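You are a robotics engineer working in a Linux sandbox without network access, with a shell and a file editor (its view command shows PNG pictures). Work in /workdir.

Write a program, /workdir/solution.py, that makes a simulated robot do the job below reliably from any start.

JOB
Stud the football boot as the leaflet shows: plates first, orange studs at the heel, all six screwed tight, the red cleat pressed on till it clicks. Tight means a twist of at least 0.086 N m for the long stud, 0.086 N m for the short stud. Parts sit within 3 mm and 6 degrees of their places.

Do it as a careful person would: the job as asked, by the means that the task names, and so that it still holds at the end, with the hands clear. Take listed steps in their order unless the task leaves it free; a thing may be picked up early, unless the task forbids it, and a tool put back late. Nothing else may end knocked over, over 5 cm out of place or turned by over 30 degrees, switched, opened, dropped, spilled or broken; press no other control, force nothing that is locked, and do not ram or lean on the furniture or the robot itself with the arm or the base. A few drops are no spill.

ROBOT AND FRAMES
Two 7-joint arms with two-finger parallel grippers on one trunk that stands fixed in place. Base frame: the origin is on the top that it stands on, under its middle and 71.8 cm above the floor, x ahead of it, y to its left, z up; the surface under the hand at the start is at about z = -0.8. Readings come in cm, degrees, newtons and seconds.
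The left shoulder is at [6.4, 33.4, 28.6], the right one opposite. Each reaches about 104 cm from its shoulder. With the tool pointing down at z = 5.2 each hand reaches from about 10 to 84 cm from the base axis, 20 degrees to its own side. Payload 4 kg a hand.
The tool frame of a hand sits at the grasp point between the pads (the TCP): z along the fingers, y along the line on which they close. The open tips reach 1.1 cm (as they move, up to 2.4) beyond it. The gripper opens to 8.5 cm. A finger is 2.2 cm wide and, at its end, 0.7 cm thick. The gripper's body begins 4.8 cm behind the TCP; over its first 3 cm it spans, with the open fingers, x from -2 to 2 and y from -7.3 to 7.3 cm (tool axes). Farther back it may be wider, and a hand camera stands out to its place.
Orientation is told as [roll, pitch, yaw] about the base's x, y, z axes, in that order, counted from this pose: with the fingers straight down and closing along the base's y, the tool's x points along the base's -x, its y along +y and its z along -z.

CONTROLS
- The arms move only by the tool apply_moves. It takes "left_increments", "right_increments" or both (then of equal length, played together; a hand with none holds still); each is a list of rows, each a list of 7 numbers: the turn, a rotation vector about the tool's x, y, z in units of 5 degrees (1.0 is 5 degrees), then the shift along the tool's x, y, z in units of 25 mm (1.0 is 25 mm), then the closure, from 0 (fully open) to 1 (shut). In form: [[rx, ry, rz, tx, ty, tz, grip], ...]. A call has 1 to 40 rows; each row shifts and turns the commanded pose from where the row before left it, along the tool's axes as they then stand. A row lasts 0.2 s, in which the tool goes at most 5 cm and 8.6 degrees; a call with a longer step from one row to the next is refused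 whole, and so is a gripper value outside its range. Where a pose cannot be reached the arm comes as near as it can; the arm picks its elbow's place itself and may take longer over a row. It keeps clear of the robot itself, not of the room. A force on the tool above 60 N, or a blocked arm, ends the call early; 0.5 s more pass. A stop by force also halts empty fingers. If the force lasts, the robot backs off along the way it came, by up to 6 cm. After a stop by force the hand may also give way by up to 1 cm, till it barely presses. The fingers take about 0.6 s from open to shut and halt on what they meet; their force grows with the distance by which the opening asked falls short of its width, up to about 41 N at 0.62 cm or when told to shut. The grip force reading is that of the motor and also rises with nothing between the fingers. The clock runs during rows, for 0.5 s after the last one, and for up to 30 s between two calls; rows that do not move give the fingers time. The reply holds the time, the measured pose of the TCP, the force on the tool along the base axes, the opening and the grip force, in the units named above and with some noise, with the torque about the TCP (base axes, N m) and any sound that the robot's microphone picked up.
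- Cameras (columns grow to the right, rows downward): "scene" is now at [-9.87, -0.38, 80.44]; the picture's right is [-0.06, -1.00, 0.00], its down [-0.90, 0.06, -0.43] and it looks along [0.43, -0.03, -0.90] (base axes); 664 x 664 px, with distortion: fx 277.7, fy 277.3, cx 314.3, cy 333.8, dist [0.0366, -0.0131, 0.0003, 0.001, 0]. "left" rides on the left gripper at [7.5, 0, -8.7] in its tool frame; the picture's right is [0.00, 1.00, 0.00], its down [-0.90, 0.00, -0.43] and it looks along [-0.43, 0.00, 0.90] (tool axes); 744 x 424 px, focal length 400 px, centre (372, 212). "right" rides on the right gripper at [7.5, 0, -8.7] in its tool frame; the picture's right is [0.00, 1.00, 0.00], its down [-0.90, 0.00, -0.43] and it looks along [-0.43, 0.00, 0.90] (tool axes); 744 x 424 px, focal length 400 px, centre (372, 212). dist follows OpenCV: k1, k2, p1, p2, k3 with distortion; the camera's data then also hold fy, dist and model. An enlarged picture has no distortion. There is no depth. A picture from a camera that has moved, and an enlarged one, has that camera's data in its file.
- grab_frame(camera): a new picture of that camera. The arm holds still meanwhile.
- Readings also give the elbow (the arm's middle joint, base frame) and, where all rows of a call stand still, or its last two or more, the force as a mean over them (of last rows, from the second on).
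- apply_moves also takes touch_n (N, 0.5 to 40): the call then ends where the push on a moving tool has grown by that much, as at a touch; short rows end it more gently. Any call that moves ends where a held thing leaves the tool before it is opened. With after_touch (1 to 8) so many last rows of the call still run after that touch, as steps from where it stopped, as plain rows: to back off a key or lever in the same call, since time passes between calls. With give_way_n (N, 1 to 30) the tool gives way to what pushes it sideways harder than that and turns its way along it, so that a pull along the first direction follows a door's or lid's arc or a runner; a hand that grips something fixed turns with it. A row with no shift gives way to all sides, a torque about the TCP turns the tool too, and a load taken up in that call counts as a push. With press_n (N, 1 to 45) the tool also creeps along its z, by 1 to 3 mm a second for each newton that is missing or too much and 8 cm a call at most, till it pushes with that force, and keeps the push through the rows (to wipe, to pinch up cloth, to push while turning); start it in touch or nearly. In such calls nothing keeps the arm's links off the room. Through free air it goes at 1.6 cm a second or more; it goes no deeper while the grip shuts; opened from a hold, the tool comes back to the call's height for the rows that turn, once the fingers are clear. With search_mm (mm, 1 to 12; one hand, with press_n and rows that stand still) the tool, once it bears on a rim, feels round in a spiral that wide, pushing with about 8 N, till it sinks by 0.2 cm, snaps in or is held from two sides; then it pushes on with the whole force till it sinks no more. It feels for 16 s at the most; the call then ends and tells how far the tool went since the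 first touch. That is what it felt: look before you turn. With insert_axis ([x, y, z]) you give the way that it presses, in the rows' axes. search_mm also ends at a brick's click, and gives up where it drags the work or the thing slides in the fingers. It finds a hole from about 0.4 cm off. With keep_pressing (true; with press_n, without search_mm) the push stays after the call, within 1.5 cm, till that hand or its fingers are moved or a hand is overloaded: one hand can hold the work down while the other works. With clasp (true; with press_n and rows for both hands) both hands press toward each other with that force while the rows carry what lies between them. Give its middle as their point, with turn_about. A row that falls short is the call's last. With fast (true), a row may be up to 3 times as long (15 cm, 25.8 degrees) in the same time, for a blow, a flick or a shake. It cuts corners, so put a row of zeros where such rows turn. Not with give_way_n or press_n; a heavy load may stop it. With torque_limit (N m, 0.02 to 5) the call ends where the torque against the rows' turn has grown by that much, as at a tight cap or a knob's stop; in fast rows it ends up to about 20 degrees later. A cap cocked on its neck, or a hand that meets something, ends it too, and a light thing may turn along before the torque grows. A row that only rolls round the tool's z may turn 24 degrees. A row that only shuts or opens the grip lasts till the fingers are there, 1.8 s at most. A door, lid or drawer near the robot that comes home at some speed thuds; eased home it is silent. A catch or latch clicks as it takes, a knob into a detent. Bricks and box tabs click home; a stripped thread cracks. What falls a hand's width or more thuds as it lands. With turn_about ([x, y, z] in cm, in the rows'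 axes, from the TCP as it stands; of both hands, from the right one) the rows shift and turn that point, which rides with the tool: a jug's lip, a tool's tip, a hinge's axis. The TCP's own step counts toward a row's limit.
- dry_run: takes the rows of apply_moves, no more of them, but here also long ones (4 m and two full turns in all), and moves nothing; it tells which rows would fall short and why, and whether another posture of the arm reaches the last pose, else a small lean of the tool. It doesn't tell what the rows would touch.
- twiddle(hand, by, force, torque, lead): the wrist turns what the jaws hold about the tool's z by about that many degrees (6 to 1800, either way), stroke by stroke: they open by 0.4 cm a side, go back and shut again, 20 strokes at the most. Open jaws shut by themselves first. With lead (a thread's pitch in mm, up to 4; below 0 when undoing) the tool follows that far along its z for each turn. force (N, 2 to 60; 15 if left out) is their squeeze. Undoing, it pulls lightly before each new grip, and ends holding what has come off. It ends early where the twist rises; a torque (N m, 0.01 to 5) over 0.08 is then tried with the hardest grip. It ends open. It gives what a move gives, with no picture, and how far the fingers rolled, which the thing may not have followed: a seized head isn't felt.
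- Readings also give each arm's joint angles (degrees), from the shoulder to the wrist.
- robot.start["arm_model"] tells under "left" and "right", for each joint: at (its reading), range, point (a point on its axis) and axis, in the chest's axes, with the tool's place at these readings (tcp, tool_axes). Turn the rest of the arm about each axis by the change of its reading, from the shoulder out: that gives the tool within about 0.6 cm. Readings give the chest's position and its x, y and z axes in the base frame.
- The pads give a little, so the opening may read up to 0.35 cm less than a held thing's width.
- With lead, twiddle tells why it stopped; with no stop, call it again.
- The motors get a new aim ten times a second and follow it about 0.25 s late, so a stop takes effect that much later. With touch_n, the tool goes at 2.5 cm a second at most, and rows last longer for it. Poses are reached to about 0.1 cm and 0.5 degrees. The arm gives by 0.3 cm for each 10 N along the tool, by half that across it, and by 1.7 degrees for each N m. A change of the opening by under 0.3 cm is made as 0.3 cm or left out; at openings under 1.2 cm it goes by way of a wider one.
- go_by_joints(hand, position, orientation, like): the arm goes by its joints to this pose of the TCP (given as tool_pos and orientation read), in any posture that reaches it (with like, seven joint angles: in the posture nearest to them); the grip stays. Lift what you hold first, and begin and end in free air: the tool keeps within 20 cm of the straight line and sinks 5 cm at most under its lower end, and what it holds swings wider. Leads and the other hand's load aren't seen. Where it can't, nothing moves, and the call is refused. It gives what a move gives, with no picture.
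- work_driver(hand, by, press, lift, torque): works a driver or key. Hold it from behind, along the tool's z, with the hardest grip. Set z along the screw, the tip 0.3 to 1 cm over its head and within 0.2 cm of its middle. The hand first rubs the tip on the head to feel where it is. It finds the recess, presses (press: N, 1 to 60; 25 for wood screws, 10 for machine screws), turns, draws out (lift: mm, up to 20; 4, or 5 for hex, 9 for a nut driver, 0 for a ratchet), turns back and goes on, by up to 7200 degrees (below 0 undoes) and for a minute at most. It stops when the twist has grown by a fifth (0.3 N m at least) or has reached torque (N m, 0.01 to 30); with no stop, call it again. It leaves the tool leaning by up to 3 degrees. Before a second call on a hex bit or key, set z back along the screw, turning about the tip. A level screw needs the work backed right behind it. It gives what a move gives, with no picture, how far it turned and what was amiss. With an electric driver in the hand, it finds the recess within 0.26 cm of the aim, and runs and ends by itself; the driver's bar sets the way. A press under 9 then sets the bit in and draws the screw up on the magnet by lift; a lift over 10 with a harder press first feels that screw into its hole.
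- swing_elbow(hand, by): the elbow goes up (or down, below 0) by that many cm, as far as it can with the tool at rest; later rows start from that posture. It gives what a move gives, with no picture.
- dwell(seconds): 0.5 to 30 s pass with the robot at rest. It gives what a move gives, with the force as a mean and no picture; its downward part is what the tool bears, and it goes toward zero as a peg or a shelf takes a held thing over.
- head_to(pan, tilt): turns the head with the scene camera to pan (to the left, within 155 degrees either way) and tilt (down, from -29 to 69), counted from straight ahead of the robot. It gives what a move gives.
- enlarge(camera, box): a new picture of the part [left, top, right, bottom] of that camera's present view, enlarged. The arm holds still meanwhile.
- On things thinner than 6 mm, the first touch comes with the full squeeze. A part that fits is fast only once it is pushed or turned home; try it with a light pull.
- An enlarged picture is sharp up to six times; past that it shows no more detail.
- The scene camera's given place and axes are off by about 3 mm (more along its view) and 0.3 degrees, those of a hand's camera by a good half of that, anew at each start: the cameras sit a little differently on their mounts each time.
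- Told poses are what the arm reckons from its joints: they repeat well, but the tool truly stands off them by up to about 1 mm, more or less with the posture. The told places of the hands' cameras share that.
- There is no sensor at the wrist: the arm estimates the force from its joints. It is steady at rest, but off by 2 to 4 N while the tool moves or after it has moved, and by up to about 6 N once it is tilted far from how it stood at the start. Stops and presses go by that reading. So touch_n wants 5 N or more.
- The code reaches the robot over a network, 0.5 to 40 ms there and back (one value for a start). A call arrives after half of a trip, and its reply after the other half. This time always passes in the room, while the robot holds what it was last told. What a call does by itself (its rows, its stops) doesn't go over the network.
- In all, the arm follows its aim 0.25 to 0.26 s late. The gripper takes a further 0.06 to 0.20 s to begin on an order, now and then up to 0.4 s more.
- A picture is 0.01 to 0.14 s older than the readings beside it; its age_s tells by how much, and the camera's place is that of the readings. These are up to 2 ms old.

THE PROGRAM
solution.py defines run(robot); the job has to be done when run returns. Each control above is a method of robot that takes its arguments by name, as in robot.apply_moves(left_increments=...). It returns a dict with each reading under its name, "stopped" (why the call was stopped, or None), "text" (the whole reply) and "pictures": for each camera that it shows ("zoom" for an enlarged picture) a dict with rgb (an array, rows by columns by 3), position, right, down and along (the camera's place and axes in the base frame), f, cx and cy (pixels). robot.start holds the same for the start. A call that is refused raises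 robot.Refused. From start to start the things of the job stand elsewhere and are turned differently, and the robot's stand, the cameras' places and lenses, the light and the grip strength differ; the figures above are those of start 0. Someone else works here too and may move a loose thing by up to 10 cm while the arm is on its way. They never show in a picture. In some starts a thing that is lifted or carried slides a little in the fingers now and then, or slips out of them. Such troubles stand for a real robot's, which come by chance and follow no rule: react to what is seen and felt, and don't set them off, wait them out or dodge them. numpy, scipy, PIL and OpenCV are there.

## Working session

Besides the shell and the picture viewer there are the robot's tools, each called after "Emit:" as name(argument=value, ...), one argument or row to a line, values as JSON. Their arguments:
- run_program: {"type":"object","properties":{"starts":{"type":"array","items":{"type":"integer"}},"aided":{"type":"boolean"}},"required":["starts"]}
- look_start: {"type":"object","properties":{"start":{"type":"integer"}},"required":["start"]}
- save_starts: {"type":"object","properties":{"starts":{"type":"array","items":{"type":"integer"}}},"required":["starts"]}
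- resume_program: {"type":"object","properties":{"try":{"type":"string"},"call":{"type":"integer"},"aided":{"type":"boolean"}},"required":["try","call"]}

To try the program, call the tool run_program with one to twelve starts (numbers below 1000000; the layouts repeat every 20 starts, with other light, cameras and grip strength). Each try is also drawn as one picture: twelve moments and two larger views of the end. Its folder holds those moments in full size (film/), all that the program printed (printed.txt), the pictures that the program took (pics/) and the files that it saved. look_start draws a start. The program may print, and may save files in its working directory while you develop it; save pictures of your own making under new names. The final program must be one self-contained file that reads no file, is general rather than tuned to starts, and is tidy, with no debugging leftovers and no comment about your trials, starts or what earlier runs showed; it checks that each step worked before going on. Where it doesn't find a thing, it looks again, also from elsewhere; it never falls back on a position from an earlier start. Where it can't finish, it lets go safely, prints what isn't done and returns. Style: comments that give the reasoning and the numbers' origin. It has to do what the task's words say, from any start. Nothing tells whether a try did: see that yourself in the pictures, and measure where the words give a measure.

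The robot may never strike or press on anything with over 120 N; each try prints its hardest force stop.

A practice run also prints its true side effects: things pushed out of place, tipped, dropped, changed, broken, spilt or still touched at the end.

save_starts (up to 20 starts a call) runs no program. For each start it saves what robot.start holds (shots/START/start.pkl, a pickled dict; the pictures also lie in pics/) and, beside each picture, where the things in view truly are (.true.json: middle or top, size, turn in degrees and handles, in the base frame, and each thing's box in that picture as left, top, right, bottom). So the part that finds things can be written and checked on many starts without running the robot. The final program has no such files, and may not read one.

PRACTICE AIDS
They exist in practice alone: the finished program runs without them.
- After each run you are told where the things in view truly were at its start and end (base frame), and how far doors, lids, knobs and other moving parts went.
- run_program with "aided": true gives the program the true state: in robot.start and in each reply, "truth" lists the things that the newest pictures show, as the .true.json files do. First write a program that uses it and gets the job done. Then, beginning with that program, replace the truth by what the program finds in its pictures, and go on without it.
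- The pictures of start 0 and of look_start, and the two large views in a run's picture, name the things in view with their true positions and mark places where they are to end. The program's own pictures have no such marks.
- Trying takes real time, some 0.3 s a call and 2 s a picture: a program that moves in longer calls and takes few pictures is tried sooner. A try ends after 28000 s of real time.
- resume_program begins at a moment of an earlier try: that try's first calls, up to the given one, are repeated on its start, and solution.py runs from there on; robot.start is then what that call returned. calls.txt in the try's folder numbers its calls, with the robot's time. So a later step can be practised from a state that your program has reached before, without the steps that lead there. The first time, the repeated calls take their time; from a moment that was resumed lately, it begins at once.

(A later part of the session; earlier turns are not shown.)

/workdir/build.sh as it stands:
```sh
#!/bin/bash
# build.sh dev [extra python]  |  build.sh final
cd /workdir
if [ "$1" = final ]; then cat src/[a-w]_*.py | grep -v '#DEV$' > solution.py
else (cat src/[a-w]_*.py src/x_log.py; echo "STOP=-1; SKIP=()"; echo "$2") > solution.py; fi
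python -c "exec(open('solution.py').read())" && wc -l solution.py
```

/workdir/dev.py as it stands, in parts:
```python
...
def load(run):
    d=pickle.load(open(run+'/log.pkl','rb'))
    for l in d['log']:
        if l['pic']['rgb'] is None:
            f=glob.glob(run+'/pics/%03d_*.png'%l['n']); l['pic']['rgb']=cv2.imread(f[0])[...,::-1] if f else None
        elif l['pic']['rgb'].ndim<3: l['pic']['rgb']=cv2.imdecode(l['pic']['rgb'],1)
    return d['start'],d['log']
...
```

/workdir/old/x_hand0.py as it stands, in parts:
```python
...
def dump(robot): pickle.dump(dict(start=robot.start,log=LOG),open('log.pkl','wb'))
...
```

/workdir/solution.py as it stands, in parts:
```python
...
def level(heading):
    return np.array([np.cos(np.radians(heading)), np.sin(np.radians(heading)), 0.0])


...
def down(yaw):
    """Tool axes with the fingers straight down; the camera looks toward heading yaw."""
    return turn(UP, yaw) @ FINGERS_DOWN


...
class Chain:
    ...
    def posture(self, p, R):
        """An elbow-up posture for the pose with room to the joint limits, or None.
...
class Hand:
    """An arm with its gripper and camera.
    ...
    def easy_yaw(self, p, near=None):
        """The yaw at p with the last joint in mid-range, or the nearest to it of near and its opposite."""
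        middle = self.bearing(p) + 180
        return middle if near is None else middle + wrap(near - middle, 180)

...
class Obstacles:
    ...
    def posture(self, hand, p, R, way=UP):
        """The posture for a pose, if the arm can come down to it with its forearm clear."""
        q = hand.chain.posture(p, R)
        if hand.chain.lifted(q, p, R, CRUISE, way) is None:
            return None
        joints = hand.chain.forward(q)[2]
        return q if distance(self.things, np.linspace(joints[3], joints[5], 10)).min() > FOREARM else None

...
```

View /workdir/runs/056_start710/film.png

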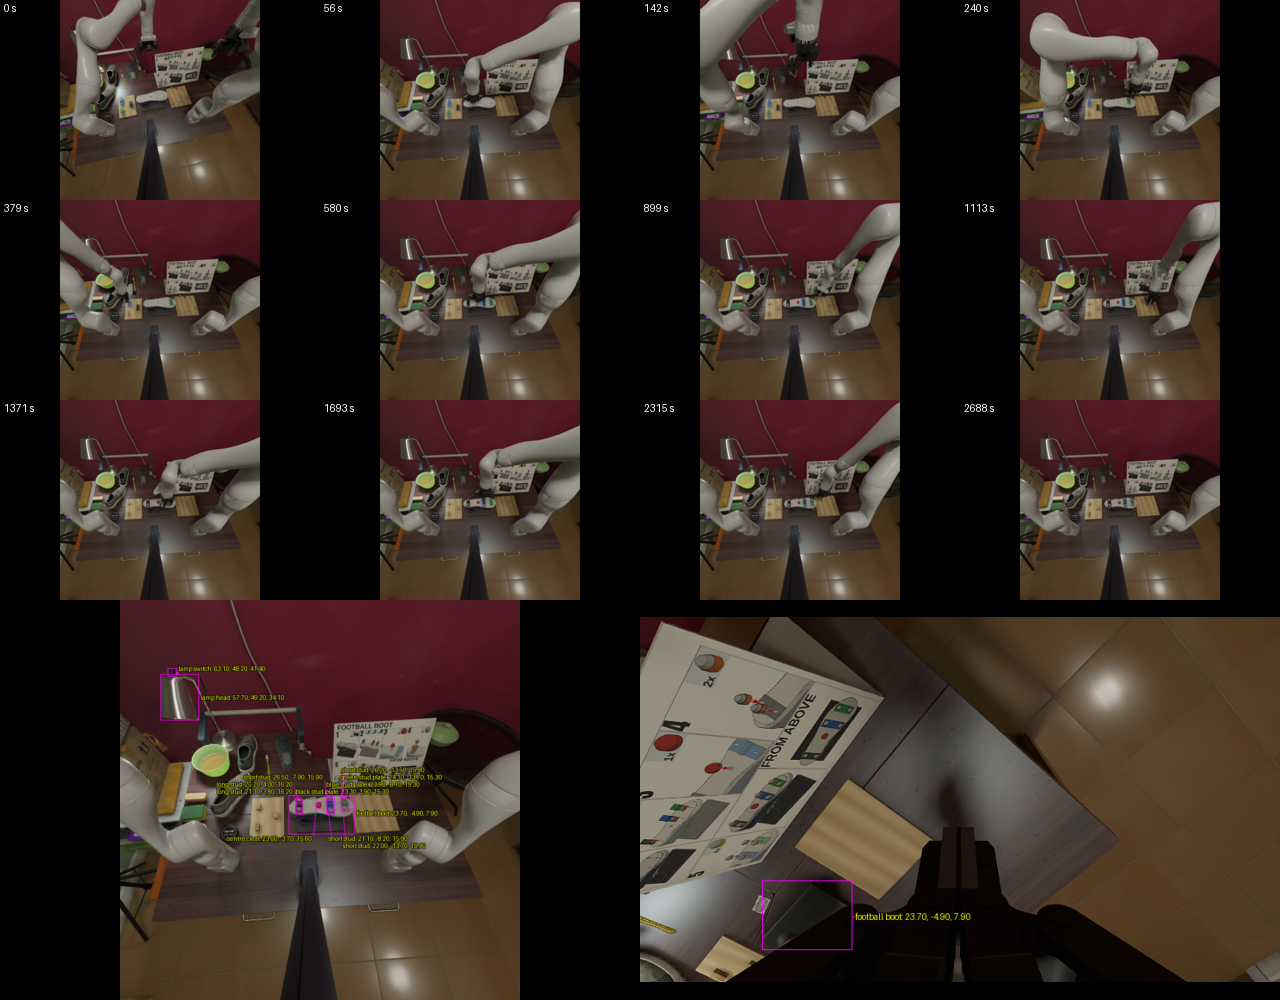

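```bash
cd /workdir; ls runs/056_start710 runs/056_start710/film; ls runs/056_start710/pics | grep png | tr '\n' ' '; echo; head -70 runs/056_start710/calls.txt | cut -c1-150 | head -40; cat src/c_hand.py | sed -n '1,148p;176,238p'
```

```text
runs/056_start710:
calls.txt
film
film.png
pics
printed.txt
solution.py

runs/056_start710/film:
00_0s.png
01_56s.png
02_142s.png
03_240s.png
04_379s.png
05_580s.png
06_899s.png
07_1113s.png
08_1371s.png
09_1693s.png
10_2315s.png
11_2688s.png
000_left.png 000_right.png 000_scene.png 014_scene.png 015_zoom.png 016_zoom.png 018_zoom.png 022_right.png 037_zoom.png 043_zoom.png 045_zoom.png 048_zoom.png 053_left.png 068_zoom.png 073_zoom.png 077_zoom.png 079_zoom.png 083_zoom.png 084_zoom.png 085_zoom.png 088_zoom.png 090_zoom.png 097_zoom.png 109_zoom.png 1180_zoom.png 1191_zoom.png 1192_zoom.png 1193_zoom.png 1196_zoom.png 1198_zoom.png 1200_zoom.png 1202_zoom.png 1204_zoom.png 1206_zoom.png 1211_right.png 1219_zoom.png 1221_zoom.png 1226_zoom.png 1247_zoom.png 1248_zoom.png 1249_zoom.png 1252_zoom.png 1254_zoom.png 1259_zoom.png 1279_zoom.png 1280_zoom.png 1281_zoom.png 1284_zoom.png 1286_zoom.png 1292_zoom.png 1303_zoom.png 1312_zoom.png 1318_zoom.png 134_zoom.png 137_zoom.png 138_zoom.png 139_zoom.png 142_zoom.png 144_zoom.png 149_zoom.png 151_zoom.png 1525_zoom.png 156_zoom.png 168_zoom.png 176_zoom.png 185_zoom.png 196_zoom.png 197_zoom.png 198_zoom.png 200_zoom.png 203_zoom.png 209_zoom.png 220_zoom.png 230_zoom.png 240_zoom.png 251_zoom.png 252_zoom.png 253_zoom.png 256_zoom.png 258_zoom.png 264_zoom.png 275_zoom.png 284_zoom.png 291_zoom.png 302_zoom.png 303_zoom.png 304_zoom.png 307_zoom.png 309_zoom.png 315_zoom.png 326_zoom.png 335_zoom.png 341_zoom.png 363_zoom.png 364_zoom.png 365_zoom.png 368_zoom.png 371_zoom.png 376_zoom.png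 387_zoom.png 396_zoom.png 402_zoom.png 473_zoom.png 484_zoom.png 485_zoom.png 486_zoom.png 489_zoom.png 491_zoom.png 496_zoom.png 508_zoom.png 517_zoom.png 523_zoom.png 594_zoom.png 604_zoom.png 605_zoom.png 606_zoom.png 609_zoom.png 611_zoom.png 617_zoom.png 634_zoom.png 635_zoom.png 636_zoom.png 639_zoom.png 641_zoom.png 646_zoom.png 658_zoom.png 667_zoom.png 673_zoom.png 775_zoom.png 785_zoom.png 786_zoom.png 787_zoom.png 790_zoom.png 792_zoom.png 798_zoom.png 809_zoom.png 818_zoom.png 824_zoom.png 924_zoom.png 935_zoom.png 936_zoom.png 937_zoom.png 940_zoom.png 942_zoom.png 947_zoom.png 959_zoom.png 968_zoom.png 974_zoom.png 
1 1.8 s apply_moves
2 8.9 s apply_moves
3 10.4 s apply_moves
4 11.9 s swing_elbow
5 12.9 s apply_moves
6 14.8 s go_by_joints
7 15.9 s apply_moves
8 17.3 s apply_moves
9 22.0 s apply_moves
10 23.1 s head_to
11 23.2 s grab_frame
12 23.2 s enlarge
13 33.6 s enlarge
14 33.6 s enlarge
15 37.5 s swing_elbow
16 42.3 s apply_moves
17 42.3 s grab_frame
18 43.6 s swing_elbow
19 45.7 s apply_moves
20 47.5 s apply_moves
21 49.0 s apply_moves
22 49.9 s apply_moves
23 55.7 s apply_moves
24 57.6 s apply_moves
25 58.7 s apply_moves
26 60.2 s apply_moves
27 62.5 s apply_moves
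28 65.0 s apply_moves
29 65.0 s enlarge
30 67.7 s swing_elbow
31 71.5 s apply_moves
32 72.8 s apply_moves
33 72.8 s enlarge
34 77.4 s apply_moves
35 77.4 s enlarge
36 81.9 s apply_moves
37 82.0 s enlarge
38 85.3 s apply_moves
39 91.8 s apply_moves
40 96.8 s apply_moves


# ---------------------------------------------------------------- a hand

WIDE_OPEN = 8.5
TIP = 2.45      # the finger tips touch this far beyond the TCP at openings under 3 cm
CRUISE = 33.0   # at this TCP height the tips clear the leaflet, which is 26.5 cm tall
ALOFT = 48.0    # and at this one the lamp too
CAMERA = np.array([7.5, 0, -8.7])


def finger_solids(opening):
    """Pads, their backing and the linkage in the tool's frame, as the cameras show them."""
    h = opening / 2
    pad = np.vstack([box([-x, x], [h, h + 0.7], [z])
                     for x, z in ((0.8, TIP), (1.02, TIP - 0.1), (1.1, TIP - 0.3), (1.1, -1.2))])
    backing = box([-1.1, 1.1], [h, h + 1.4], [1.3, -1.2])
    linkage = np.vstack([box([-1.9, 1.9], [h, h + 2.7], [-1.2]), box([-2, 2], [0, 7], [-6.3, -8.2])])
    return [solid * [1, side, 1] for solid in (pad, backing, linkage) for side in (-1, 1)]


@functools.lru_cache(maxsize=None)
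def hand_points(opening):
    """Points all over the hand, up to the wrist; the bulky pieces are taken 0.5 cm larger."""
    pieces = finger_solids(opening) + [
        lathe([(4.2, -7.5), (4.2, -13)], 12), lathe([(5.2, -13), (6.5, -37)], 12),
        box([-5.7, 0], [-2.5, 2.5], [-8.4, -13]),       # the camera's clamp
        box([0, 11], [-3, 3], [-7.5, -12]),             # the camera
        box([0, 8.7], [-5, 5], [-13.3, -17.5])]         # the arm's own camera housing
    return np.vstack([surface_points(solid, spacing)
                      for solid, spacing in zip(pieces, [0.6] * 2 + [1.0] * 2 + [2.5] * 7)])


class Hand:
    """An arm with its gripper and camera.

    p and R are the measured pose; aim_p and aim_R the commanded one, from which rows go on.
    way is the tool's step for each cm that it rises: straight up, unless it has reached in at a slant.
    """

    def __init__(self, robot, name):
        self.robot, self.name = robot, name
        self.chain = Chain(robot.start["arm_model"][name], np.array(robot.start["chest position"]))
        self.foot = at_height(self.chain.points[0], 0)
        self.mount, self.white = np.zeros(6), np.ones(3)
        self.sole = None        # the sole's height as this arm reckons it
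        self.clicked = False
        self.read(robot.start)
        self.aim_p, self.aim_R, self.opening, self.way = self.p, self.R, WIDE_OPEN, UP

    def read(self, reply):
        def reading(key):
            return np.array(reply[f"{self.name}_{key}"], float)

        self.p, self.q = reading("tool_pos"), reading("joint angles")
        self.R = Rotation.from_euler("xyz", reading("orientation"), True).as_matrix() @ FINGERS_DOWN
        self.gap, self.squeeze = float(reading("finger_gap")), float(reading("gripper_force"))
        self.force = reading("force")
        self.clicked |= bool(re.search("heard.*(snap|click)", reply["text"]))

    def call(self, control, **arguments):
        """Use one of the robot's controls. Tells why it stopped early, if it did."""
        try:
            reply = control(**arguments)
        except self.robot.Refused:
            self.aim_p, self.aim_R = self.p, self.R
            raise
        self.read(reply)
        if reply["stopped"]:
            self.aim_p, self.aim_R = self.p, self.R
        return reply["stopped"]

    def bearing(self, p):
        return heading_of(p - self.foot)

    def easy_yaw(self, p, near=None):
        """The yaw at p with the last joint in mid-range, or the nearest to it of near and its opposite."""
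        middle = self.bearing(p) + 180
        return middle if near is None else middle + wrap(near - middle, 180)

    def reach(self, p):
        return np.linalg.norm((p - self.foot)[:2])

    def play(self, poses, **options):
        """Go through (place, axes, opening) poses, one to a row.

        The arm takes a row's shift in whole tenths of a millimetre; what is left over goes into the next row.
        """
        for first in range(0, len(poses), 40):
            rows = []
            for p, R, opening in poses[first:first + 40]:
                turning, shift = np.round(turn_between(self.aim_R, R), 1), np.round((p - self.aim_p) @ self.aim_R, 2)
                rows.append(np.r_[turning / 5, shift / 2.5, np.clip(1 - opening / WIDE_OPEN, 0, 1)].tolist())
                self.aim_p, self.aim_R = self.aim_p + self.aim_R @ shift, self.aim_R @ turn_by(turning)
                self.opening = opening
            stopped = self.call(self.robot.apply_moves, **{self.name + "_increments": rows}, **options)
            if stopped:
                return stopped
        return None

    def move(self, p, R=None, step=3.0, opening=None, **options):
        """Go along a straight line. 8 degrees a row stay under the limit of 8.6.

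        Something leaving the fingers stops the call but not the move; their opening tells of it.
        """
        R, opening = self.aim_R if R is None else R, self.opening if opening is None else opening
        for _ in range(2):
            whole = turn_between(self.aim_R, R)
            count = int(max(np.linalg.norm(p - self.aim_p) / step, np.linalg.norm(whole) / 8)) + 1
            stopped = self.play([(self.aim_p + (p - self.aim_p) * s, self.aim_R @ turn_by(whole * s), opening)
                                 for s in np.r_[np.arange(1, count + 1) / count, 1]], **options)
            if not stopped or "left the tool" not in stopped:
                break
        return stopped

    def rise(self, by, step=3.0):
        self.move(self.aim_p + by * self.way, step=step)

    def settle(self, p, R):
        """Come down to a pose exactly.

        The joints' friction leaves a miss of a millimetre or so, half of it by chance and half by the way
        that the tool last went. So its mean is taken out over some steps that all go down.
        """
        offset = np.zeros(3)
        for height, gain in ((1.1, 0.7), (0.75, 0.4), (0.45, 0.3), (0.2, 0.25), (0, 0)):
            self.move(p + height * self.way + offset, R, step=1.0)
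            offset += gain * np.clip(p + height * self.way - self.p, -0.5, 0.5)

    def trim(self):
        """Draw the reckoned aim toward the measured pose, so that no error adds up over the job.

        Up to 0.25 cm and 0.7 degrees may be mere friction, and count for less.
        """
        miss, askew = self.p - self.aim_p, turn_between(self.aim_R, self.R)
        self.aim_p = self.aim_p + miss * (0.3 if np.linalg.norm(miss) < 0.25 else 1)
        self.aim_R = self.aim_R @ turn_by(askew * (0.3 if np.linalg.norm(askew) < 0.7 else 1))

    def set_jaws(self, opening):
        self.move(self.aim_p, opening=opening)

    def holds(self, width):
        return abs(self.gap - width) < 0.3

    def is_empty(self):
        """Whether the jaws, told to shut, have nothing at all between them."""
        return self.gap < 0.15


    def route(self, start, p, R, goal):
        """The poses that an even run of the joints to goal would pass, but without its sag."""
        ends = [(place - tcp, turn_between(tool, axes)) for place, axes, (tcp, tool, _, _)
                in ((start, self.aim_R, self.chain.forward(self.q)), (p, R, self.chain.forward(goal)))]

        def pose(s):
            tcp, tool, _, _ = self.chain.forward(self.q + s * (goal - self.q))
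            shift, turning = np.average(ends, 0, (1 - s, s))
            return at_height(tcp + shift, start[2] + s * (p[2] - start[2])), tool @ turn_by(turning), self.opening

        tenths = [pose(s) for s in np.linspace(0, 1, 11)]
        rows = 10 * max(max(np.linalg.norm(b[0] - a[0]) / 4, np.linalg.norm(turn_between(a[1], b[1])) / 7.5)
                        for a, b in zip(tenths, tenths[1:]))
        # Where a joint has to go faster than 9 degrees a row, the arm helps out by swinging its elbow.
        count = int(max(rows, np.abs(goal - self.q).max() / 9)) + 1
        # The last two rows stand still: a picture is older than its pose, so the arm must be at rest by then.
        return [pose(s) for s in np.r_[np.arange(1, count + 1) / count, 1, 1]]

    def by_joints(self, p, R, goal):
        """Change the arm's posture; the tool may sink by 5 cm on the way, so it goes higher first."""
        self.rise(max(CRUISE + 5 - self.aim_p[2], 0))
        p = at_height(p, max(p[2], CRUISE + 5))
        angles = Rotation.from_matrix(R @ FINGERS_DOWN).as_euler("xyz", True)
        with contextlib.suppress(self.robot.Refused):
            if not self.call(self.robot.go_by_joints, hand=self.name, position=p.tolist(),
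                             orientation=angles.tolist(), like=goal.tolist()):
                self.aim_p, self.aim_R = p, R

    def raise_elbow(self):
        """Rolling the tool makes the elbow creep sideways; swing it back to the top."""
        joints = self.chain.forward(self.q)[2]
        if abs((joints[3] - self.foot) @ level(self.bearing(joints[5]) + 90)) > 6:
            with contextlib.suppress(self.robot.Refused):
                self.call(self.robot.swing_elbow, hand=self.name, by=15)

    def travel(self, p, R, goal):
        """Rise to the height of p, then go across to it through free air, into the posture goal."""
        if goal is None:
            raise Trouble(f"the {self.name} hand cannot reach {np.round(p, 1)}")
        if self.way is not UP:
            self.rise(max(min(p[2], OVER_BOOT) - self.aim_p[2], 0))
        self.way, stuck = UP, False
        for _ in range(3):
            if p[2] - self.aim_p[2] > 0.5:
                self.rise(p[2] - self.aim_p[2])
            self.raise_elbow()
            if stuck or abs(goal[2] - self.q[2]) > 80 or goal[5] * self.q[5] < 0:
                self.by_joints(p, R, goal)
            stopped = self.play(self.route(self.aim_p, p, R, goal))
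            if np.linalg.norm(self.p - p) < 1 and np.linalg.norm(turn_between(self.R, R)) < 3:
                return self.trim()
            self.aim_p, self.aim_R, stuck = self.p, self.R, not stopped
        raise Trouble(f"the {self.name} hand did not get to {np.round(p, 1)}")

    def park(self):
        """Wait at the arm's own side, clear of the other arm and of the head camera's view."""
        side = np.sign(self.foot[1])
        place = self.foot + 42 * level(45 * side) + ALOFT * UP
        if np.linalg.norm(self.aim_p - place) > 1:
            R = down(self.easy_yaw(place))
            self.travel(place, R, self.chain.posture(place, R))
```

```bash
cd /workdir && python -c "
import cv2,numpy as np
a=[cv2.imread('runs/056_start710/'+f) for f in ('pics/000_scene.png','pics/014_scene.png')]
cv2.imwrite('pics/a.png',np.hstack(a))"; cat src/a_base.py | sed -n '/class Chain/,$p'; ls shots | tr '\n' ' '
```

```text
class Chain:
    """Kinematics of one arm, from robot.start["arm_model"]."""

    def __init__(self, model, chest):
        self.zero = np.array(model["at"], float)
        self.low, self.high = np.array(model["range"], float).T
        self.points = np.array(model["point"], float) + chest
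        self.axes = unit(model["axis"])
        self.tcp = np.array(model["tcp"], float) + chest
        self.tool = np.array(model["tool_axes"], float).T

    def forward(self, q):
        """TCP, tool axes, and each joint's point and axis at the angles q."""
        R, t = np.eye(3), np.zeros(3)
        points, axes = np.empty((7, 3)), np.empty((7, 3))
        for i in range(7):
            points[i], axes[i] = R @ self.points[i] + t, R @ self.axes[i]
            step = turn_by(axes[i] * (q[i] - self.zero[i]))
            R, t = step @ R, step @ (t - points[i]) + points[i]
        return R @ self.tcp + t, R @ self.tool, points, axes

    def solve(self, p, R, seed, swivel=0.0):
        """Angles that reach the pose with the third joint at swivel, or None.

        With the third joint at 0 the elbow stands straight above the line from
        shoulder to wrist, well clear of the head's pole and of the table.
        """
        q = np.array(seed, float)
        q[2] = swivel
        free = [0, 1, 3, 4, 5, 6]
        for _ in range(60):
            tcp, tool, points, axes = self.forward(q)
            miss = np.r_[(p - tcp) / 30, cv2.Rodrigues(R @ tool.T)[0].ravel()]
            if np.abs(miss).max() < 1e-3:
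                return wrap(q if q[5] > 0 else q * [1, 1, 1, 1, 1, -1, 1] + [0, 0, 0, 0, 180, 0, 180])
            J = np.vstack([np.cross(axes, tcp - points).T / 30, axes.T])[:, free]
            step = np.degrees(np.linalg.solve(J.T @ J + 1e-4 * np.eye(6), J.T @ miss))
            q[free] += step * min(1.0, 25 / np.abs(step).max())
        return None

    def slack(self, q):
        """Degrees to the nearest joint limit."""
        return float(min((q - self.low).min(), (self.high - q).min()))

    def posture(self, p, R):
        """An elbow-up posture for the pose with room to the joint limits, or None.

        The wrist always bends the same way, so that rows lead from any such posture to any other.
        """
        wrist = p - R[:, 2] * np.linalg.norm(self.tcp - self.points[5])
        base = heading_of(wrist - self.points[0]) * self.axes[0][2]
        best, best_worth = None, -np.inf
        seed = [base, 15, 0, 110, 10, 55, 0]
        for swivel in (0, 20, -20, 40, -40):
            q = self.solve(p, R, seed, swivel)
            if q is None:
                continue
            if swivel == 0:
                seed = q
            worth = min(self.slack(q), 8) - abs(swivel) / 10
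            if self.slack(q) > 1 and q[5] > 8 and worth > best_worth:
                best, best_worth = q, worth
            if best_worth > 6:
                break
        return best

    def lifted(self, q, p, R, z, way):
        """The posture that q at the pose turns into as the tool rises to z, or None."""
        for height in np.linspace(p[2], z, int(abs(z - p[2]) / 8) + 2)[1:]:
            before, q = q, None if q is None else self.solve(above(p, height, way), R, q, q[2])
            if q is None or self.slack(q) < 1 or np.abs(q - before).max() > 50:
                return None
        return q
0 1 10 1019 11 12 13 14 15 16 17 18 19 2 20 21 24 3 31 34 38 39 4 5 54 58 59 6 7 79 8 9 
```

View /workdir/pics/a.png

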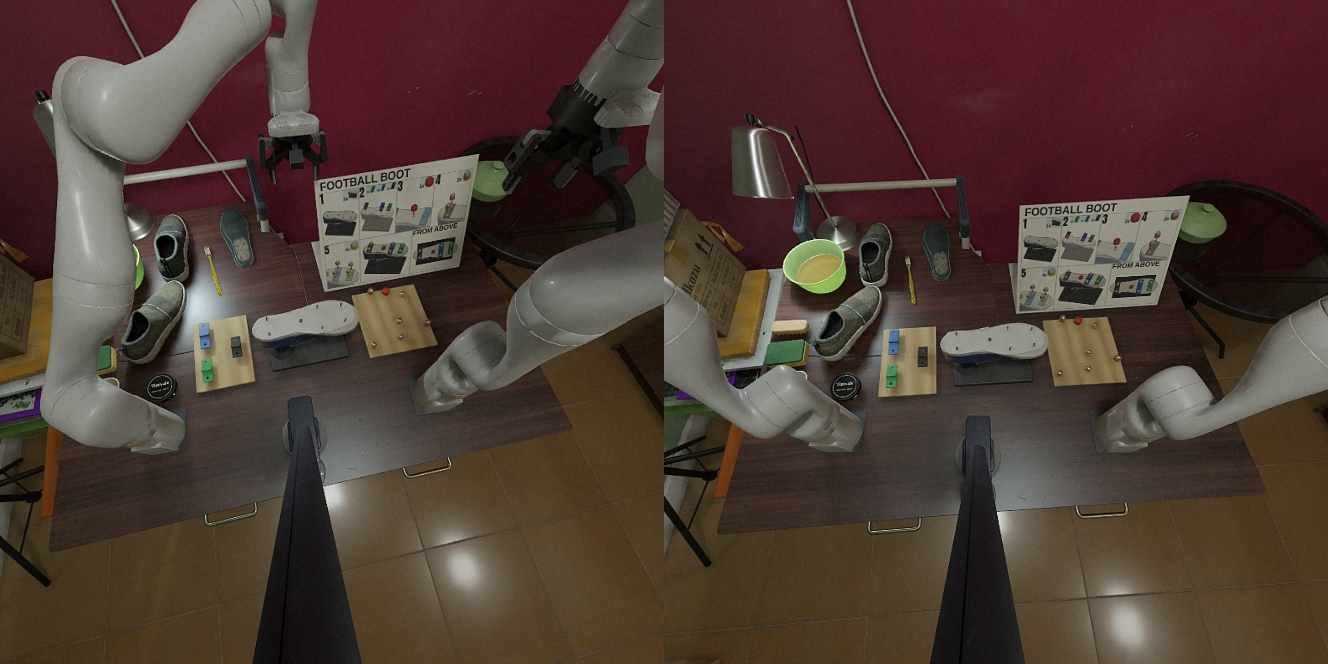

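Emit:
save_starts(
  starts=[710,701],
)

```text
shots/710: start.pkl, pics/000_scene.true.json, pics/000_right.true.json, pics/000_left.true.json
shots/701: start.pkl, pics/000_scene.true.json, pics/000_right.true.json, pics/000_left.true.json
```

```bash
cd /workdir && cat > t70.py <<'EOF'
import pickle,glob,numpy as np,json
np.set_printoptions(precision=0,suppress=True,linewidth=200)
import os
C='starts.pkl'
D=pickle.load(open(C,'rb')) if os.path.exists(C) else {}
for f in glob.glob('shots/*/start.pkl'):
    k=int(f.split('/')[1])
    if k not in D: D[k]={a:b for a,b in pickle.load(open(f,'rb')).items() if a!='pictures'}
for f in glob.glob('runs/*/log.pkl'):
    k=int(f.split('start')[1].split('/')[0].split('_')[0])
    if k not in D:
        s=pickle.load(open(f,'rb'))['start']
        if s['clock']==0: D[k]=s
pickle.dump(D,open(C,'wb'))
for k in sorted(D,key=lambda k:(k%20,k)):
    s=D[k]
    if k%20 in(10,1,0,7): print(k,np.array(s['left_tool_pos']),np.array(s['left_orientation']),np.array(s['left_joint angles']),np.array(s['right_tool_pos']),np.array(s['right_joint angles']))
print(len(D))
for h in('left','right'):
    P=np.array([s[h+'_tool_pos'] for s in D.values()]); print(h,P.min(0),P.max(0))
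EOF
python t70.py; ./build.sh dev "
def _run(robot):
    J=Job(robot); J.park(); robot.head_to(pan=20,tilt=50); r=robot.grab_frame(camera='scene'); print([(t['name'],t['centre'],t.get('size')) for t in r['truth'] if 'lamp' in t['name']])
"; cat shots/710/pics/*scene.true.json | python -c "
import json,sys
d=json.load(sys.stdin)
for t in (d if isinstance(d,list) else d['things']):
    if 'stud' not in t['name']: print(t)" | cut -c1-260
```

```text
0 [46. -1. 41.] [-0. -0.  0.] [ 42.  32.   3.  44.  -2. 104. 140.] [ 46. -42.  38.] [  28.   17.   58.   79.  -15.   92. -152.]
20 [46.  6. 36.] [ 0. -0.  0.] [ 27.  24. -12.  67.   5.  90. 142.] [ 45. -44.  36.] [  31.   19.   66.   84.  -18.   88. -146.]
400 [54.  4. 36.] [ 0.  0. -0.] [ 25.  37. -15.  46.   9.  98. 145.] [ 44. -40.  32.] [  44.   23.   79.   93.  -23.   82. -143.]
1 [54.  7. 35.] [0. 0. 0.] [ 19.  35. -23.  51.  13.  96. 144.] [ 45. -43.  36.] [  35.   22.   74.   84.  -21.   89. -142.]
21 [37.  8. 33.] [-0. -0.  0.] [ 36.  12.  -4.  89.   1.  79. 140.] [ 52. -43.  31.] [  26.   31.   65.   80.  -28.   87. -142.]
201 [46.  5. 37.] [0. 0. 0.] [ 27.  25. -14.  64.   6.  92. 141.] [ 46. -37.  34.] [  46.   22.   76.   88.  -21.   87. -150.]
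301 [45.  7. 38.] [0. 0. 0.] [ 24.  23. -16.  65.   6.  93. 142.] [ 46. -40.  36.] [  33.   18.   60.   83.  -16.   88. -153.]
401 [46.  6. 37.] [0. 0. 0.] [ 24.  24. -17.  65.   7.  92. 141.] [ 46. -43.  33.] [  32.   22.   66.   88.  -20.   83. -145.]
701 [45.  8. 37.] [-0.  0.  0.] [ 22.  22. -17.  69.   6.  90. 142.] [ 34. -30.  37.] [107. -32.  62. 100.  28.  95. 134.]
7 [37.  7. 33.] [0. 0. 0.] [ 29.  13. -13.  87.   3.  80. 137.] [ 34. -31.  36.] [106. -32.  62. 101.  28.  95. 134.]
207 [54.  3. 35.] [0. 0. 0.] [ 26.  38. -14.  46.   8.  97. 144.] [ 43. -40.  35.] [  45.   16.   73.   91.  -15.   84. -151.]
307 [46.  5. 39.] [-0.  0.  0.] [ 29.  24. -10.  61.   4.  95. 142.] [ 36. -29.  39.] [112. -30.  65.  95.  28.  98. 134.]
407 [54.  3. 33.] [0. 0. 0.] [ 24.  39. -19.  49.  12.  94. 141.] [ 35. -30.  39.] [109. -31.  63.  96.  27.  98. 134.]
10 [46. -1. 37.] [ 0.  0. -0.] [ 40.  31.  -1.  53.   0.  96. 139.] [ 40. -49.  34.] [  14.   11.   49.   92.   -8.   82. -144.]
310 [46. -1. 40.] [ 0. -0.  0.] [ 42.  31.   3.  46.  -2. 102. 141.] [ 32. -48.  39.] [ -30.   -2.    1.   94.    0.   88. -149.]
410 [54. -0. 32.] [0. 0. 0.] [ 34.  41.  -1.  45.   0.  94. 145.] [ 41. -48.  40.] [   8.    9.   38.   81.   -6.   91. -150.]
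610 [46. -6. 39.] [ 0.  0. -0.] [ 44.  36.  -1.  41.   1. 103. 136.] [ 40. -49.  41.] [  10.    9.   43.   80.   -6.   93. -148.]
710 [54. -6. 29.] [0. 0. 0.] [ 35.  47. -12.  40.   9.  94. 138.] [ 31. -45.  41.] [ -72.   -6.  -40.   91.   -4.   94. -148.]
90
left [36. -8. 29.] [54. 15. 42.]
right [ 30. -54.  31.] [ 52. -18.  42.]
2324 solution.py
{'name': 'football boot', 'centre': [24.0, -3.9, 7.9], 'size': [25.4, 12.0, 16.2], 'yaw': -86.0, 'tilt': 0, 'foot_top_z': [-0.2, 15.9], 'box': [252, 300, 359, 372]}
{'name': 'centre cleat', 'centre': [37.1, -28.9, 1.4], 'size': [2.2, 2.2, 1.6], 'yaw': 169.0, 'tilt': 0, 'foot_top_z': [0.6, 2.2], 'box': [382, 287, 390, 296]}
{'name': 'football boot leaflet', 'centre': [51.1, -31.6, 13.0], 'size': [42.0, 19.3, 26.5], 'yaw': -86.0, 'tilt': 0, 'foot_top_z': [-0.2, 26.3], 'box': [311, 154, 479, 292]}
{'name': 'right insole', 'centre': [59.0, 11.8, 0.4], 'size': [12.5, 6.6, 0.4], 'yaw': 10.0, 'tilt': 0, 'foot_top_z': [0.2, 0.6], 'box': [228, 232, 253, 266]}
{'name': 'left insole', 'centre': [58.5, 12.7, 0.0], 'size': [12.5, 6.6, 0.4], 'yaw': 12.0, 'tilt': 0, 'foot_top_z': [-0.2, 0.2], 'box': [225, 239, 252, 268]}
{'name': 'sticker', 'centre': [34.1, -1.0, -0.2], 'size': [4.8, 2.5, 0.0], 'yaw': -77.0, 'tilt': 0, 'foot_top_z': [-0.2, -0.2]}
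{'name': 'insole ball', 'centre': [67.9, 13.6, 0.4], 'moves': 'turns', 'axis': [0.18, -0.98, 0.0], 'pivot': [65.2, 13.1, 0.4], 'now': -0.0, 'shut_open': [-50.0, 65.0], 'box': [221, 219, 248, 237]}
```

Emit:
run_program(
  starts=[710],
  aided=true,
)

```text
start 710: the program ran to its end; ended at 23 s after 11 calls; force stops 0; side effects: lamp was pushed out of place; picture: runs/058_start710/film.png
truly, at the start (base frame, cm): football boot middle [24.0, -3.9, 7.9], turned -86.0 degrees; black stud plate middle [25.3, 15.0, 2.3], turned -86.0 degrees; blue stud plate middle [29.8, 23.3, 2.3], turned -86.0 degrees; green stud plate middle [19.8, 22.6, 2.3], turned -86.0 degrees; long stud middle [25.3, -37.7, 1.6], turned 149.0 degrees; long stud middle [37.6, -24.4, 1.6], turned -151.0 degrees; short stud middle [22.2, -29.3, 1.3], turned -86.0 degrees; short stud middle [35.4, -33.4, 1.3], turned 153.0 degrees; short stud middle [20.9, -21.6, 1.3], turned 29.0 degrees; short stud middle [27.1, -30.2, 1.3], turned -175.0 degrees; centre cleat middle [37.1, -28.9, 1.4], turned 169.0 degrees; football boot leaflet middle [51.1, -31.6, 13.0], turned -86.0 degrees; right insole middle [59.0, 11.8, 0.4], turned 10.0 degrees; left insole middle [58.5, 12.7, 0.0], turned 12.0 degrees; sticker middle [34.1, -1.0, -0.2], turned -77.0 degrees; insole ball middle [67.9, 13.6, 0.4], turned to -0.0 degrees (shut -50.0, open 65.0)
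truly, at the end (base frame, cm): football boot middle [24.0, -3.9, 7.9], turned -86.0 degrees; black stud plate middle [25.3, 15.0, 2.3], turned -86.0 degrees; blue stud plate middle [29.8, 23.3, 2.3], turned -86.0 degrees; green stud plate middle [19.8, 22.6, 2.3], turned -86.0 degrees; long stud middle [25.3, -37.7, 1.6], turned 149.0 degrees; long stud middle [37.6, -24.4, 1.6], turned -151.0 degrees; short stud middle [22.2, -29.3, 1.3], turned -86.0 degrees; short stud middle [35.4, -33.4, 1.3], turned 153.0 degrees; short stud middle [20.9, -21.6, 1.3], turned 29.0 degrees; short stud middle [27.1, -30.2, 1.3], turned -175.0 degrees; centre cleat middle [37.1, -28.9, 1.4], turned 169.0 degrees; lamp head middle [57.7, 49.2, 34.1], turned to 0.5 degrees (shut 0.0, open 30.0); lamp switch middle [63.1, 48.2, 41.4], turned to 60.0 degrees (shut 0.0, open 60.0)
truly, parts that move: insole ball turns from -50 (shut) to 65 (open) degrees: -0 at the start, -0 to -0 on the way, -0 at the end; lamp head turns from 0 (shut) to 30 (open) degrees: 0.5 at the start, 0.5 to 0.5 on the way, 0.5 at the end; lamp switch turns from 0 (shut) to 60 (open) degrees: 60 at the start, 60 to 60 on the way, 60 at the end
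[('lamp head', [57.7, 49.2, 34.1], None), ('lamp switch', [63.1, 48.2, 41.4], None)]
clock 23.4 real 23 cpu 1
```

```bash
cd /workdir && cut -c1-520 runs/058_start710/trace.txt; cat > t71.py <<'EOF'
import pickle,numpy as np,types,glob,json
import solution as S
np.set_printoptions(precision=0,suppress=True,linewidth=200)
D=pickle.load(open('starts.pkl','rb'))
h=S.Hand(types.SimpleNamespace(start=D[710]),'left')
print(h.chain.low,h.chain.high)
place=h.foot+42*S.level(45)+S.ALOFT*S.UP; R=S.down(h.easy_yaw(place)); print(place,h.chain.posture(place,R))
# lamp places
L={}
for f in glob.glob('shots/*/pics/*.true.json'):
    d=json.load(open(f))
    for t in (d if isinstance(d,list) else d['things']):
        if t['name'].startswith('lamp'): L[int(f.split('/')[1])%20,t['name']]=(t['centre'],t.get('size'),t.get('foot_top_z'))
for k in sorted(L): print(k,L[k])
EOF
python t71.py
```

```text
1 1.8 apply l 8  [53.99,-5.41,37.77] [-0.3,-0.2,0.0] F [1.2,-1.5,-1.4] T -0.04 g 8.5 0.1 q [38,53,-1,9,1,118,141] footb [51.1,-31.6,13.0] y-86.0 t0 ['left hand out of reach,approached as far as the arm can: row 4 (row 4: joint 6 at its end (1 is at the shoulder); short by 2.1 cm and 0.0 degrees)']
2 8.9 apply l 33  [35.61,62.77,37.41] [0.3,0.1,-135.0] F [-0.5,-1.1,-1.2] T 0.01 g 8.5 0.0 q [-12,17,48,78,-13,90,14] lamp  [57.7,49.2,34.1] yNone tNone 
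3 10.4 apply l 5  [35.63,62.74,48.04] [0.3,0.1,-135.1] F [-0.1,-0.2,0.0] T -0.12 g 8.5 0.1 q [-18,19,48,56,-16,110,13] lamp  [57.7,49.2,34.1] yNone tNone 
4 11.9 swing l 0  [35.63,62.75,48.05] [0.3,0.1,-135.1] F [-0.6,1.2,0.3] T -0.07 g 8.5 0.0 q [-28,17,29,55,-9,109,8] lamp  [57.7,49.2,34.1] yNone tNone ['left hand out of reach,approached as far as the arm can: row 1']
5 12.9 apply l 2  [35.64,62.75,48.02] [0.3,0.0,-135.1] F [-0.6,1.1,0.5] T -0.09 g 8.5 0.0 q [-28,17,29,55,-9,109,8] lamp  [57.7,49.2,34.1] yNone tNone 
6 14.8 go_by l 0  [35.67,62.67,48.0] [0.0,-0.2,-135.0] F [-1.2,0.5,0.9] T -0.12 g 8.5 0.1 q [-44,17,2,54,0,109,1] lamp  [57.7,49.2,34.1] yNone tNone 
7 15.9 apply l 3  [35.68,62.66,47.99] [0.0,-0.3,-135.0] F [-1.2,0.5,0.9] T -0.11 g 8.5 0.1 q [-44,17,2,54,0,109,1] lamp  [57.7,49.2,34.1] yNone tNone 
8 17.3 apply r 4  [30.76,-44.74,47.97] [0.0,0.0,0.0] F [0.9,1.1,-1.1] T 0.01 g 8.5 0.1 q [-70,-4,-40,78,-3,106,-150] long  [25.3,-37.7,1.6] y149.0 t0 
9 22.0 apply r 21  [35.71,-62.71,47.93] [-0.1,-0.1,135.1] F [1.1,0.9,0.2] T -0.01 g 8.5 0.1 q [-71,22,-48,53,18,111,-13] long  [25.3,-37.7,1.6] y149.0 t0 
10 23.4 head_ r 0  [35.7,-62.71,47.94] [-0.1,-0.1,135.1] F [1.2,1.0,-0.2] T -0.02 g 8.5 0.1 q [-71,22,-48,53,18,111,-13] long  [25.3,-37.7,1.6] y149.0 t0 
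11 grab_frame scene 
[-175. -126. -175.    2. -175. -117. -175.] [175. 126. 175. 145. 175. 117. 175.]
[36. 63. 48.] [-45.  17.   0.  54.  -0. 109.   0.]
(9, 'lamp head') ([74.4, 39.2, 34.3], None, None)
```

```bash
cd /workdir && grep -n -i "lamp\|ALOFT" src/*.py; cat src/f_scene.py
```

```text
src/c_hand.py:8:ALOFT = 48.0    # and at this one the lamp too
src/c_hand.py:27:        box([-5.7, 0], [-2.5, 2.5], [-8.4, -13]),       # the camera's clamp
src/c_hand.py:234:        place = self.foot + 42 * level(45 * side) + ALOFT * UP
src/f_scene.py:94:        Tall ones like the lamp stand to the left of the leaflet; shoes and tins lie beyond the plates' board.


# ---------------------------------------------------------------- the table and what is on it

WORK_MIDDLE, WORK_SPAN = np.array([32.0, 0, 0]), (24, 50)   # what the hands can reach, either way
ARCH = np.array([-3.8, 0, 0])   # a stretch of the sole that stays bare


class Site:
    """The place of one part in the boot's frame.

    filled: the part is there; fast: it has been screwed tight or has clicked; done: it has passed all checks.
    """

    def __init__(self, name, kind, at, plate=None):
        self.name, self.kind, self.at, self.plate = name, kind, np.array(at, float), plate
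        self.tries = 0
        self.crept = 0.0        # how far the boot has crept while this stud was twisted
        self.clear()

    def clear(self):
        self.filled = self.fast = self.done = False
        self.turned = 0.0

    @property
    def to_go(self):
        """How far a stud should still be above its seat, by the degrees that it has been turned."""
        return max(THREAD - self.turned * PITCH / 360, 0) if self.plate else 0

    @property
    def part(self):
        return Part(self.kind, np.eye(3), self.at + self.to_go * UP)


def leaflet_sites():
    """The leaflet's steps in its order: the plates, the cleat, the long studs, the short ones."""
    sites = [Site(plate.name, plate, (plate.x, 0, SEAT)) for plate in (GREEN, BLUE, BLACK)]
    sites.append(Site(CLEAT.name, CLEAT, (0, 0, SEAT)))
    for stud, plate in ((LONG, BLACK), (SHORT, BLUE), (SHORT, GREEN)):
        sites += [Site(f"{which} {stud.name} on the {plate.name}", stud,
                       (plate.x, side * plate.half, SEAT + PLATE_THICKNESS), plate)
                  for which, side in (("first", -1), ("second", 1))]
    return sites


class Scene:
    """Where the boot, the leaflet, the two boards and the loose parts were last seen."""

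    def __init__(self, robot):
        self.robot, self.sites = robot, leaflet_sites()
        self.table = -0.5       # near the robot's own stand, until a finger has felt the sole
        self.places = {}        # shape: x, y, z, heading
        self.loose = []         # (kind, spot) of the patches of colour that may be parts
        self.false = []         # (kind, spot) of those that were something else when seen from near
        self.plates = {}        # kind: the plate as last measured
        self.awkward = []       # a place for each time that a part could not be got
        self.mount, self.white, self.head, self.views = np.zeros(6), None, None, []

    @property
    def boot(self):
        return self.places[SOLE]

    def pose(self, shape):
        return turn(UP, self.places[shape][3]), self.places[shape][:3]

    def on_boot(self, points):
        R, t = self.pose(SOLE)
        return points @ R.T + t

    def fitted(self):
        return [site.part for site in self.sites if site.filled]

    def pins(self):
        """As much of the posts and the peg as is still bare."""
        pins = [PEG] + [POST + [site.at[0], site.at[1], 0] for site in self.sites if site.plate]
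        for part in self.fitted():
            if isinstance(part.kind, Plate):
                foot = [-np.inf, -np.inf, SEAT + PLATE_THICKNESS]
                pins = [np.maximum(pin, foot) if abs(pin[0, 0] - part.t[0]) < 1 else pin for pin in pins]
            else:
                pins = [pin for pin in pins if np.linalg.norm(pin[0] - part.t) > 1.5]
        return pins

    def blocks(self):
        """The blocks on the plates' board; the single one is on the boot's side."""
        if PLATE_BOARD not in self.places:
            return []
        R, t = self.pose(PLATE_BOARD)
        return placed([block * [1, np.sign((self.boot[:3] - t) @ R[:, 1]), 1] for block in BLOCKS], R, t)

    def clutter(self):
        """Ample room for the things that the job does not need, and which are not measured.

        Tall ones like the lamp stand to the left of the leaflet; shoes and tins lie beyond the plates' board.
        """
        x, y = self.boot[:2]
        return box([x + 30, 120], [y + 8, 120], [-2, 43]), box([10, 120], [y + 32, 120], [-2, 11])

    def set_sole(self, z):
        change = z - SOLE_HEIGHT - self.table
        self.table += change
        self.places = {shape: x + [0, 0, change, 0] for shape, x in self.places.items()}

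    def white_in(self, view):
        """The colour in which the view shows the white sole."""
        pixels = view.project(self.on_boot(box(np.arange(-5, 3.0), [-1, 1], [0])))
        return np.median(view.sample(view.smooth, pixels), axis=0)

    def turn_head(self, pan, tilt):
        self.robot.head_to(pan=pan, tilt=tilt)
        self.head = View(self.robot.grab_frame(camera="scene")["pictures"]["scene"])

    def look(self, at, across):
        middle, half = self.head.project(at), across / 2 * self.head.scale(at)
        middle = np.clip(middle, half, len(self.head.free) - half)
        window = np.round(np.r_[middle - half, middle + half]).astype(int).tolist()
        picture = self.robot.enlarge(camera="scene", box=window)["pictures"]["zoom"]
        return View(picture, self.mount, np.ones(3) if self.white is None else self.white)

    def find(self, view, shape, headings, step=0.7):
        """Look for a large thing where it last was, then everywhere. Tells whether it was found."""
        z = self.table + (SOLE_HEIGHT if shape is SOLE else 0)
        searches = [(grid(at_height(WORK_MIDDLE, z), WORK_SPAN, step), headings)]
        if shape in self.places:
            last = self.places[shape]
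            searches.insert(0, (grid(last, 2 * step, step), last[3] + np.array([-3, 0, 3])))
        best, most = None, 0
        for places, angles in searches:
            x, share = locate_upright(view, shape, places, angles, step)
            if share > most:
                best, most = x, share
            # The sole's outline is modelled more roughly than the straight edges of the others.
            if most > (0.5 if shape is SOLE else 0.68):
                break
        note("find", len(shape.points), best, most)  #DEV
        if most > 0.4:
            self.places[shape] = best
        return most > 0.4

    def survey(self):
        """Look over the table with the head; the arms must be out of the way."""
        large = {SOLE: range(0, 360, 4), LEAFLET: range(-60, 61, 2),
                 STUD_BOARD: range(0, 180, 3), PLATE_BOARD: range(0, 180, 3)}
        for pan, tilt in ((0, 62), (-20, 52), (20, 68)):
            if pan or self.head is None:
                self.turn_head(pan, tilt)
            view = self.look(WORK_MIDDLE + [4, 0, 0], 118)
            for shape in list(large):
                if self.find(view, shape, large[shape]):
                    del large[shape]
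                    view.paint(view.free, placed(shape.solids, *self.pose(shape)), 0, 2)
            if not large:
                break
        if SOLE in large:
            raise Trouble("the boot is not to be seen")
        if self.white is None:
            self.white = self.white_in(view)
        self.views = [self.look(WORK_MIDDLE + [0, y, 0], 58) for y in (-23, 23)]
        self.loose = []
        for view in self.views:
            self.spot_parts(view)

    def spot_parts(self, view):
        """Add what may be loose parts. The leaflet's drawings, the blue boot and fitted parts are none."""
        boot = self.pose(SOLE)
        covered = view.paint(np.zeros_like(view.free), placed(BOOT_BODY[:1], *boot))
        if LEAFLET in self.places:
            view.paint(covered, placed([LEAFLET_PRINT], *self.pose(LEAFLET)))
        view.paint(covered, placed(SOLE.solids, *boot), 0)
        for part in self.fitted():
            view.paint(covered, placed(part.solids, *boot), 1, 0.5 * view.scale(boot[1]))
        view.free &= 1 - covered
        for kind in dict.fromkeys(site.kind for site in self.sites if not site.filled):
            pixels = [centroid(mask) for mask in patches(view, kind, self.table)]
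            if kind is BLACK:
                pixels = self.dark_plates(view)
            for spot in (spot for pixel in pixels for spot in self.spots_at(view, pixel, kind)):
                known = [at for other, at in self.loose + self.false if other is kind]
                if (np.abs(spot - WORK_MIDDLE)[:2] < np.add(WORK_SPAN, 8)).all() \
                        and all(np.linalg.norm(spot - at) > 1.5 * kind.radius for at in known):
                    self.loose.append((kind, spot))

    def dark_plates(self, view):
        """The table's glare has the black plate's colour too, so that one is told by its outline."""
        rows, columns = view.free.shape
        middle = view.on_level([columns / 2, rows / 2], self.table + 1.5)
        places = plate_places(view, BLACK, grid(middle, 30, 0.25))
        for kind, spot in self.false:
            if kind is BLACK:
                places = places[np.linalg.norm(places - view.on_level(view.project(spot), middle[2]), axis=1) > 4]
        if len(places) == 0:
            return []
        return [view.project(search_edges(view, BLACK.shape, places, range(0, 180, 6), 0.25)[:3] + 0.4 * UP)]

    def spots_at(self, view, pixel, kind):
        """Where a part seen at that pixel may have its middle: on the sole, on a board or on the table."""
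        for shape in (SOLE, STUD_BOARD, PLATE_BOARD):
            if shape in self.places:
                R, t = self.pose(shape)
                top = shape.corners[:, 2].max()
                lift = BLOCK_HEIGHT if shape is PLATE_BOARD and isinstance(kind, Plate) else 0.5 * (shape is SOLE)
                spot = view.on_level(pixel, t[2] + top + lift + 0.5)
                outside = distance(shape.planes, [at_height((spot - t) @ R, top)])[0]
                if outside < (0.8 if shape is SOLE else 0.01):
                    yield spot
                if outside < 0.01:
                    return
        yield view.on_level(pixel, self.table + 0.7)

    def setbacks(self, spot):
        return sum(np.linalg.norm(spot - at) < 2 for at in self.awkward)

    def likely_spots(self, kind):
        """The spots that may be parts of that kind: those nearest to their board first, the awkward ones last."""
        home = self.places.get(PLATE_BOARD if isinstance(kind, Plate) else STUD_BOARD, self.boot)[:3]
        return sorted((spot for other, spot in self.loose if other is kind),
                      key=lambda spot: 20 * self.setbacks(spot) + np.linalg.norm(spot - home))

    def grounded(self, part):
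        """Pictures from above tell a part's height to 0.3 cm only; what it lies on tells it better."""
        levels = self.table + np.array([0, BOARD_HEIGHT, BOARD_HEIGHT + BLOCK_HEIGHT, SOLE_HEIGHT])
        gap = min(levels - part.bottom, key=abs)
        return part.shifted(gap * UP) if abs(gap) < 0.4 else part

    def single_out(self, spot, part):
        """Take a measured part off the list of things in the way.

        The head's camera is off by some millimetres, but by the same for the part as for its
        surroundings: shifting those along tells how much room there truly is beside it.
        """
        body = [planes_of(np.vstack([solid + z * UP for solid in part.solids for z in (-2, 2)]))]
        self.loose = [(kind, at) for kind, at in self.loose if at is not spot and distance(body, [at])[0] > 0.6]
        if isinstance(part.kind, Plate):
            self.plates[part.kind] = part
            return      # glare may hide one end of it from the head
        view = max(self.views, key=lambda view: cv2.countNonZero(part.mask(view)))
        seen = view.coloured(part.kind.colour) & view.paint(np.zeros_like(view.free), part.solids, 1, view.scale(spot))
        expected = part.mask(view)
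        if not 0.4 < cv2.countNonZero(seen) / (cv2.countNonZero(expected) + 1) < 1.6:
            return
        shift = view.on_level(centroid(expected), part.middle[2]) - view.on_level(centroid(seen), part.middle[2])
        note("head shift", shift)  #DEV
        self.places = {shape: x if shape is SOLE else x + np.r_[shift, 0] for shape, x in self.places.items()}
        self.loose = [(kind, at + shift) for kind, at in self.loose]

    def loose_solids(self, kind, spot):
        """The room that a loose part takes up. A plate that has not been measured may be turned any way."""
        if kind in self.plates and np.linalg.norm((self.plates[kind].middle - spot)[:2]) < 1.5:
            return self.plates[kind].solids
        return [lathe([(kind.radius + 0.2, -0.5), (kind.radius + 0.2, kind.height - 0.3)], 8) + spot]

    def sight_boot(self, view, lift=0.0, doubt=FIXED):
        """The boot's place in a near view, taking it to be higher by lift, give or take doubt; and the share."""
        parts = [solid for site in self.sites if site.done for solid in site.part.solids]
        whole = Shape(SOLE.solids[:2] + self.pins() + parts, spacing=0.15)
        x = search_edges(view, whole, grid(self.boot, 1.5, 0.15) + lift * UP, self.boot[3] + np.arange(-4, 5), 0.15)
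        x, shares = fit_edges([(view, whole, upright)], x, [0.3, 0.3, doubt, 1], [0.2, 0.15, 0.1, 0.08])
        return x, np.nan_to_num(shares[0])

    def pin_boot(self, view, sole):
        """Fix the boot's place from near, given the sole's height. Tells whether that worked.

        The fitted parts have some play and the sole's edge is rounded, so the bare posts have the last word.
        """
        self.set_sole(sole)
        (x, share), pins = self.sight_boot(view), self.pins()
        rough = x  #DEV
        # A true fit bears out 0.6 of all edges and half of the posts' (nan if none are in sight), or more.
        found = share > 0.45
        if pins:
            x, shares = fit_edges([(view, Shape(pins, spacing=0.08), upright)], x,
                                  [0.04, 0.04, FIXED, 0.1], [0.08, 0.06])
            found &= not shares[0] < 0.25
        note("pin", x, x - self.boot, x - rough, share)  #DEV
        if found:
            self.places[SOLE] = x
        return found

    def obstacles(self):
        return Obstacles(self)
```

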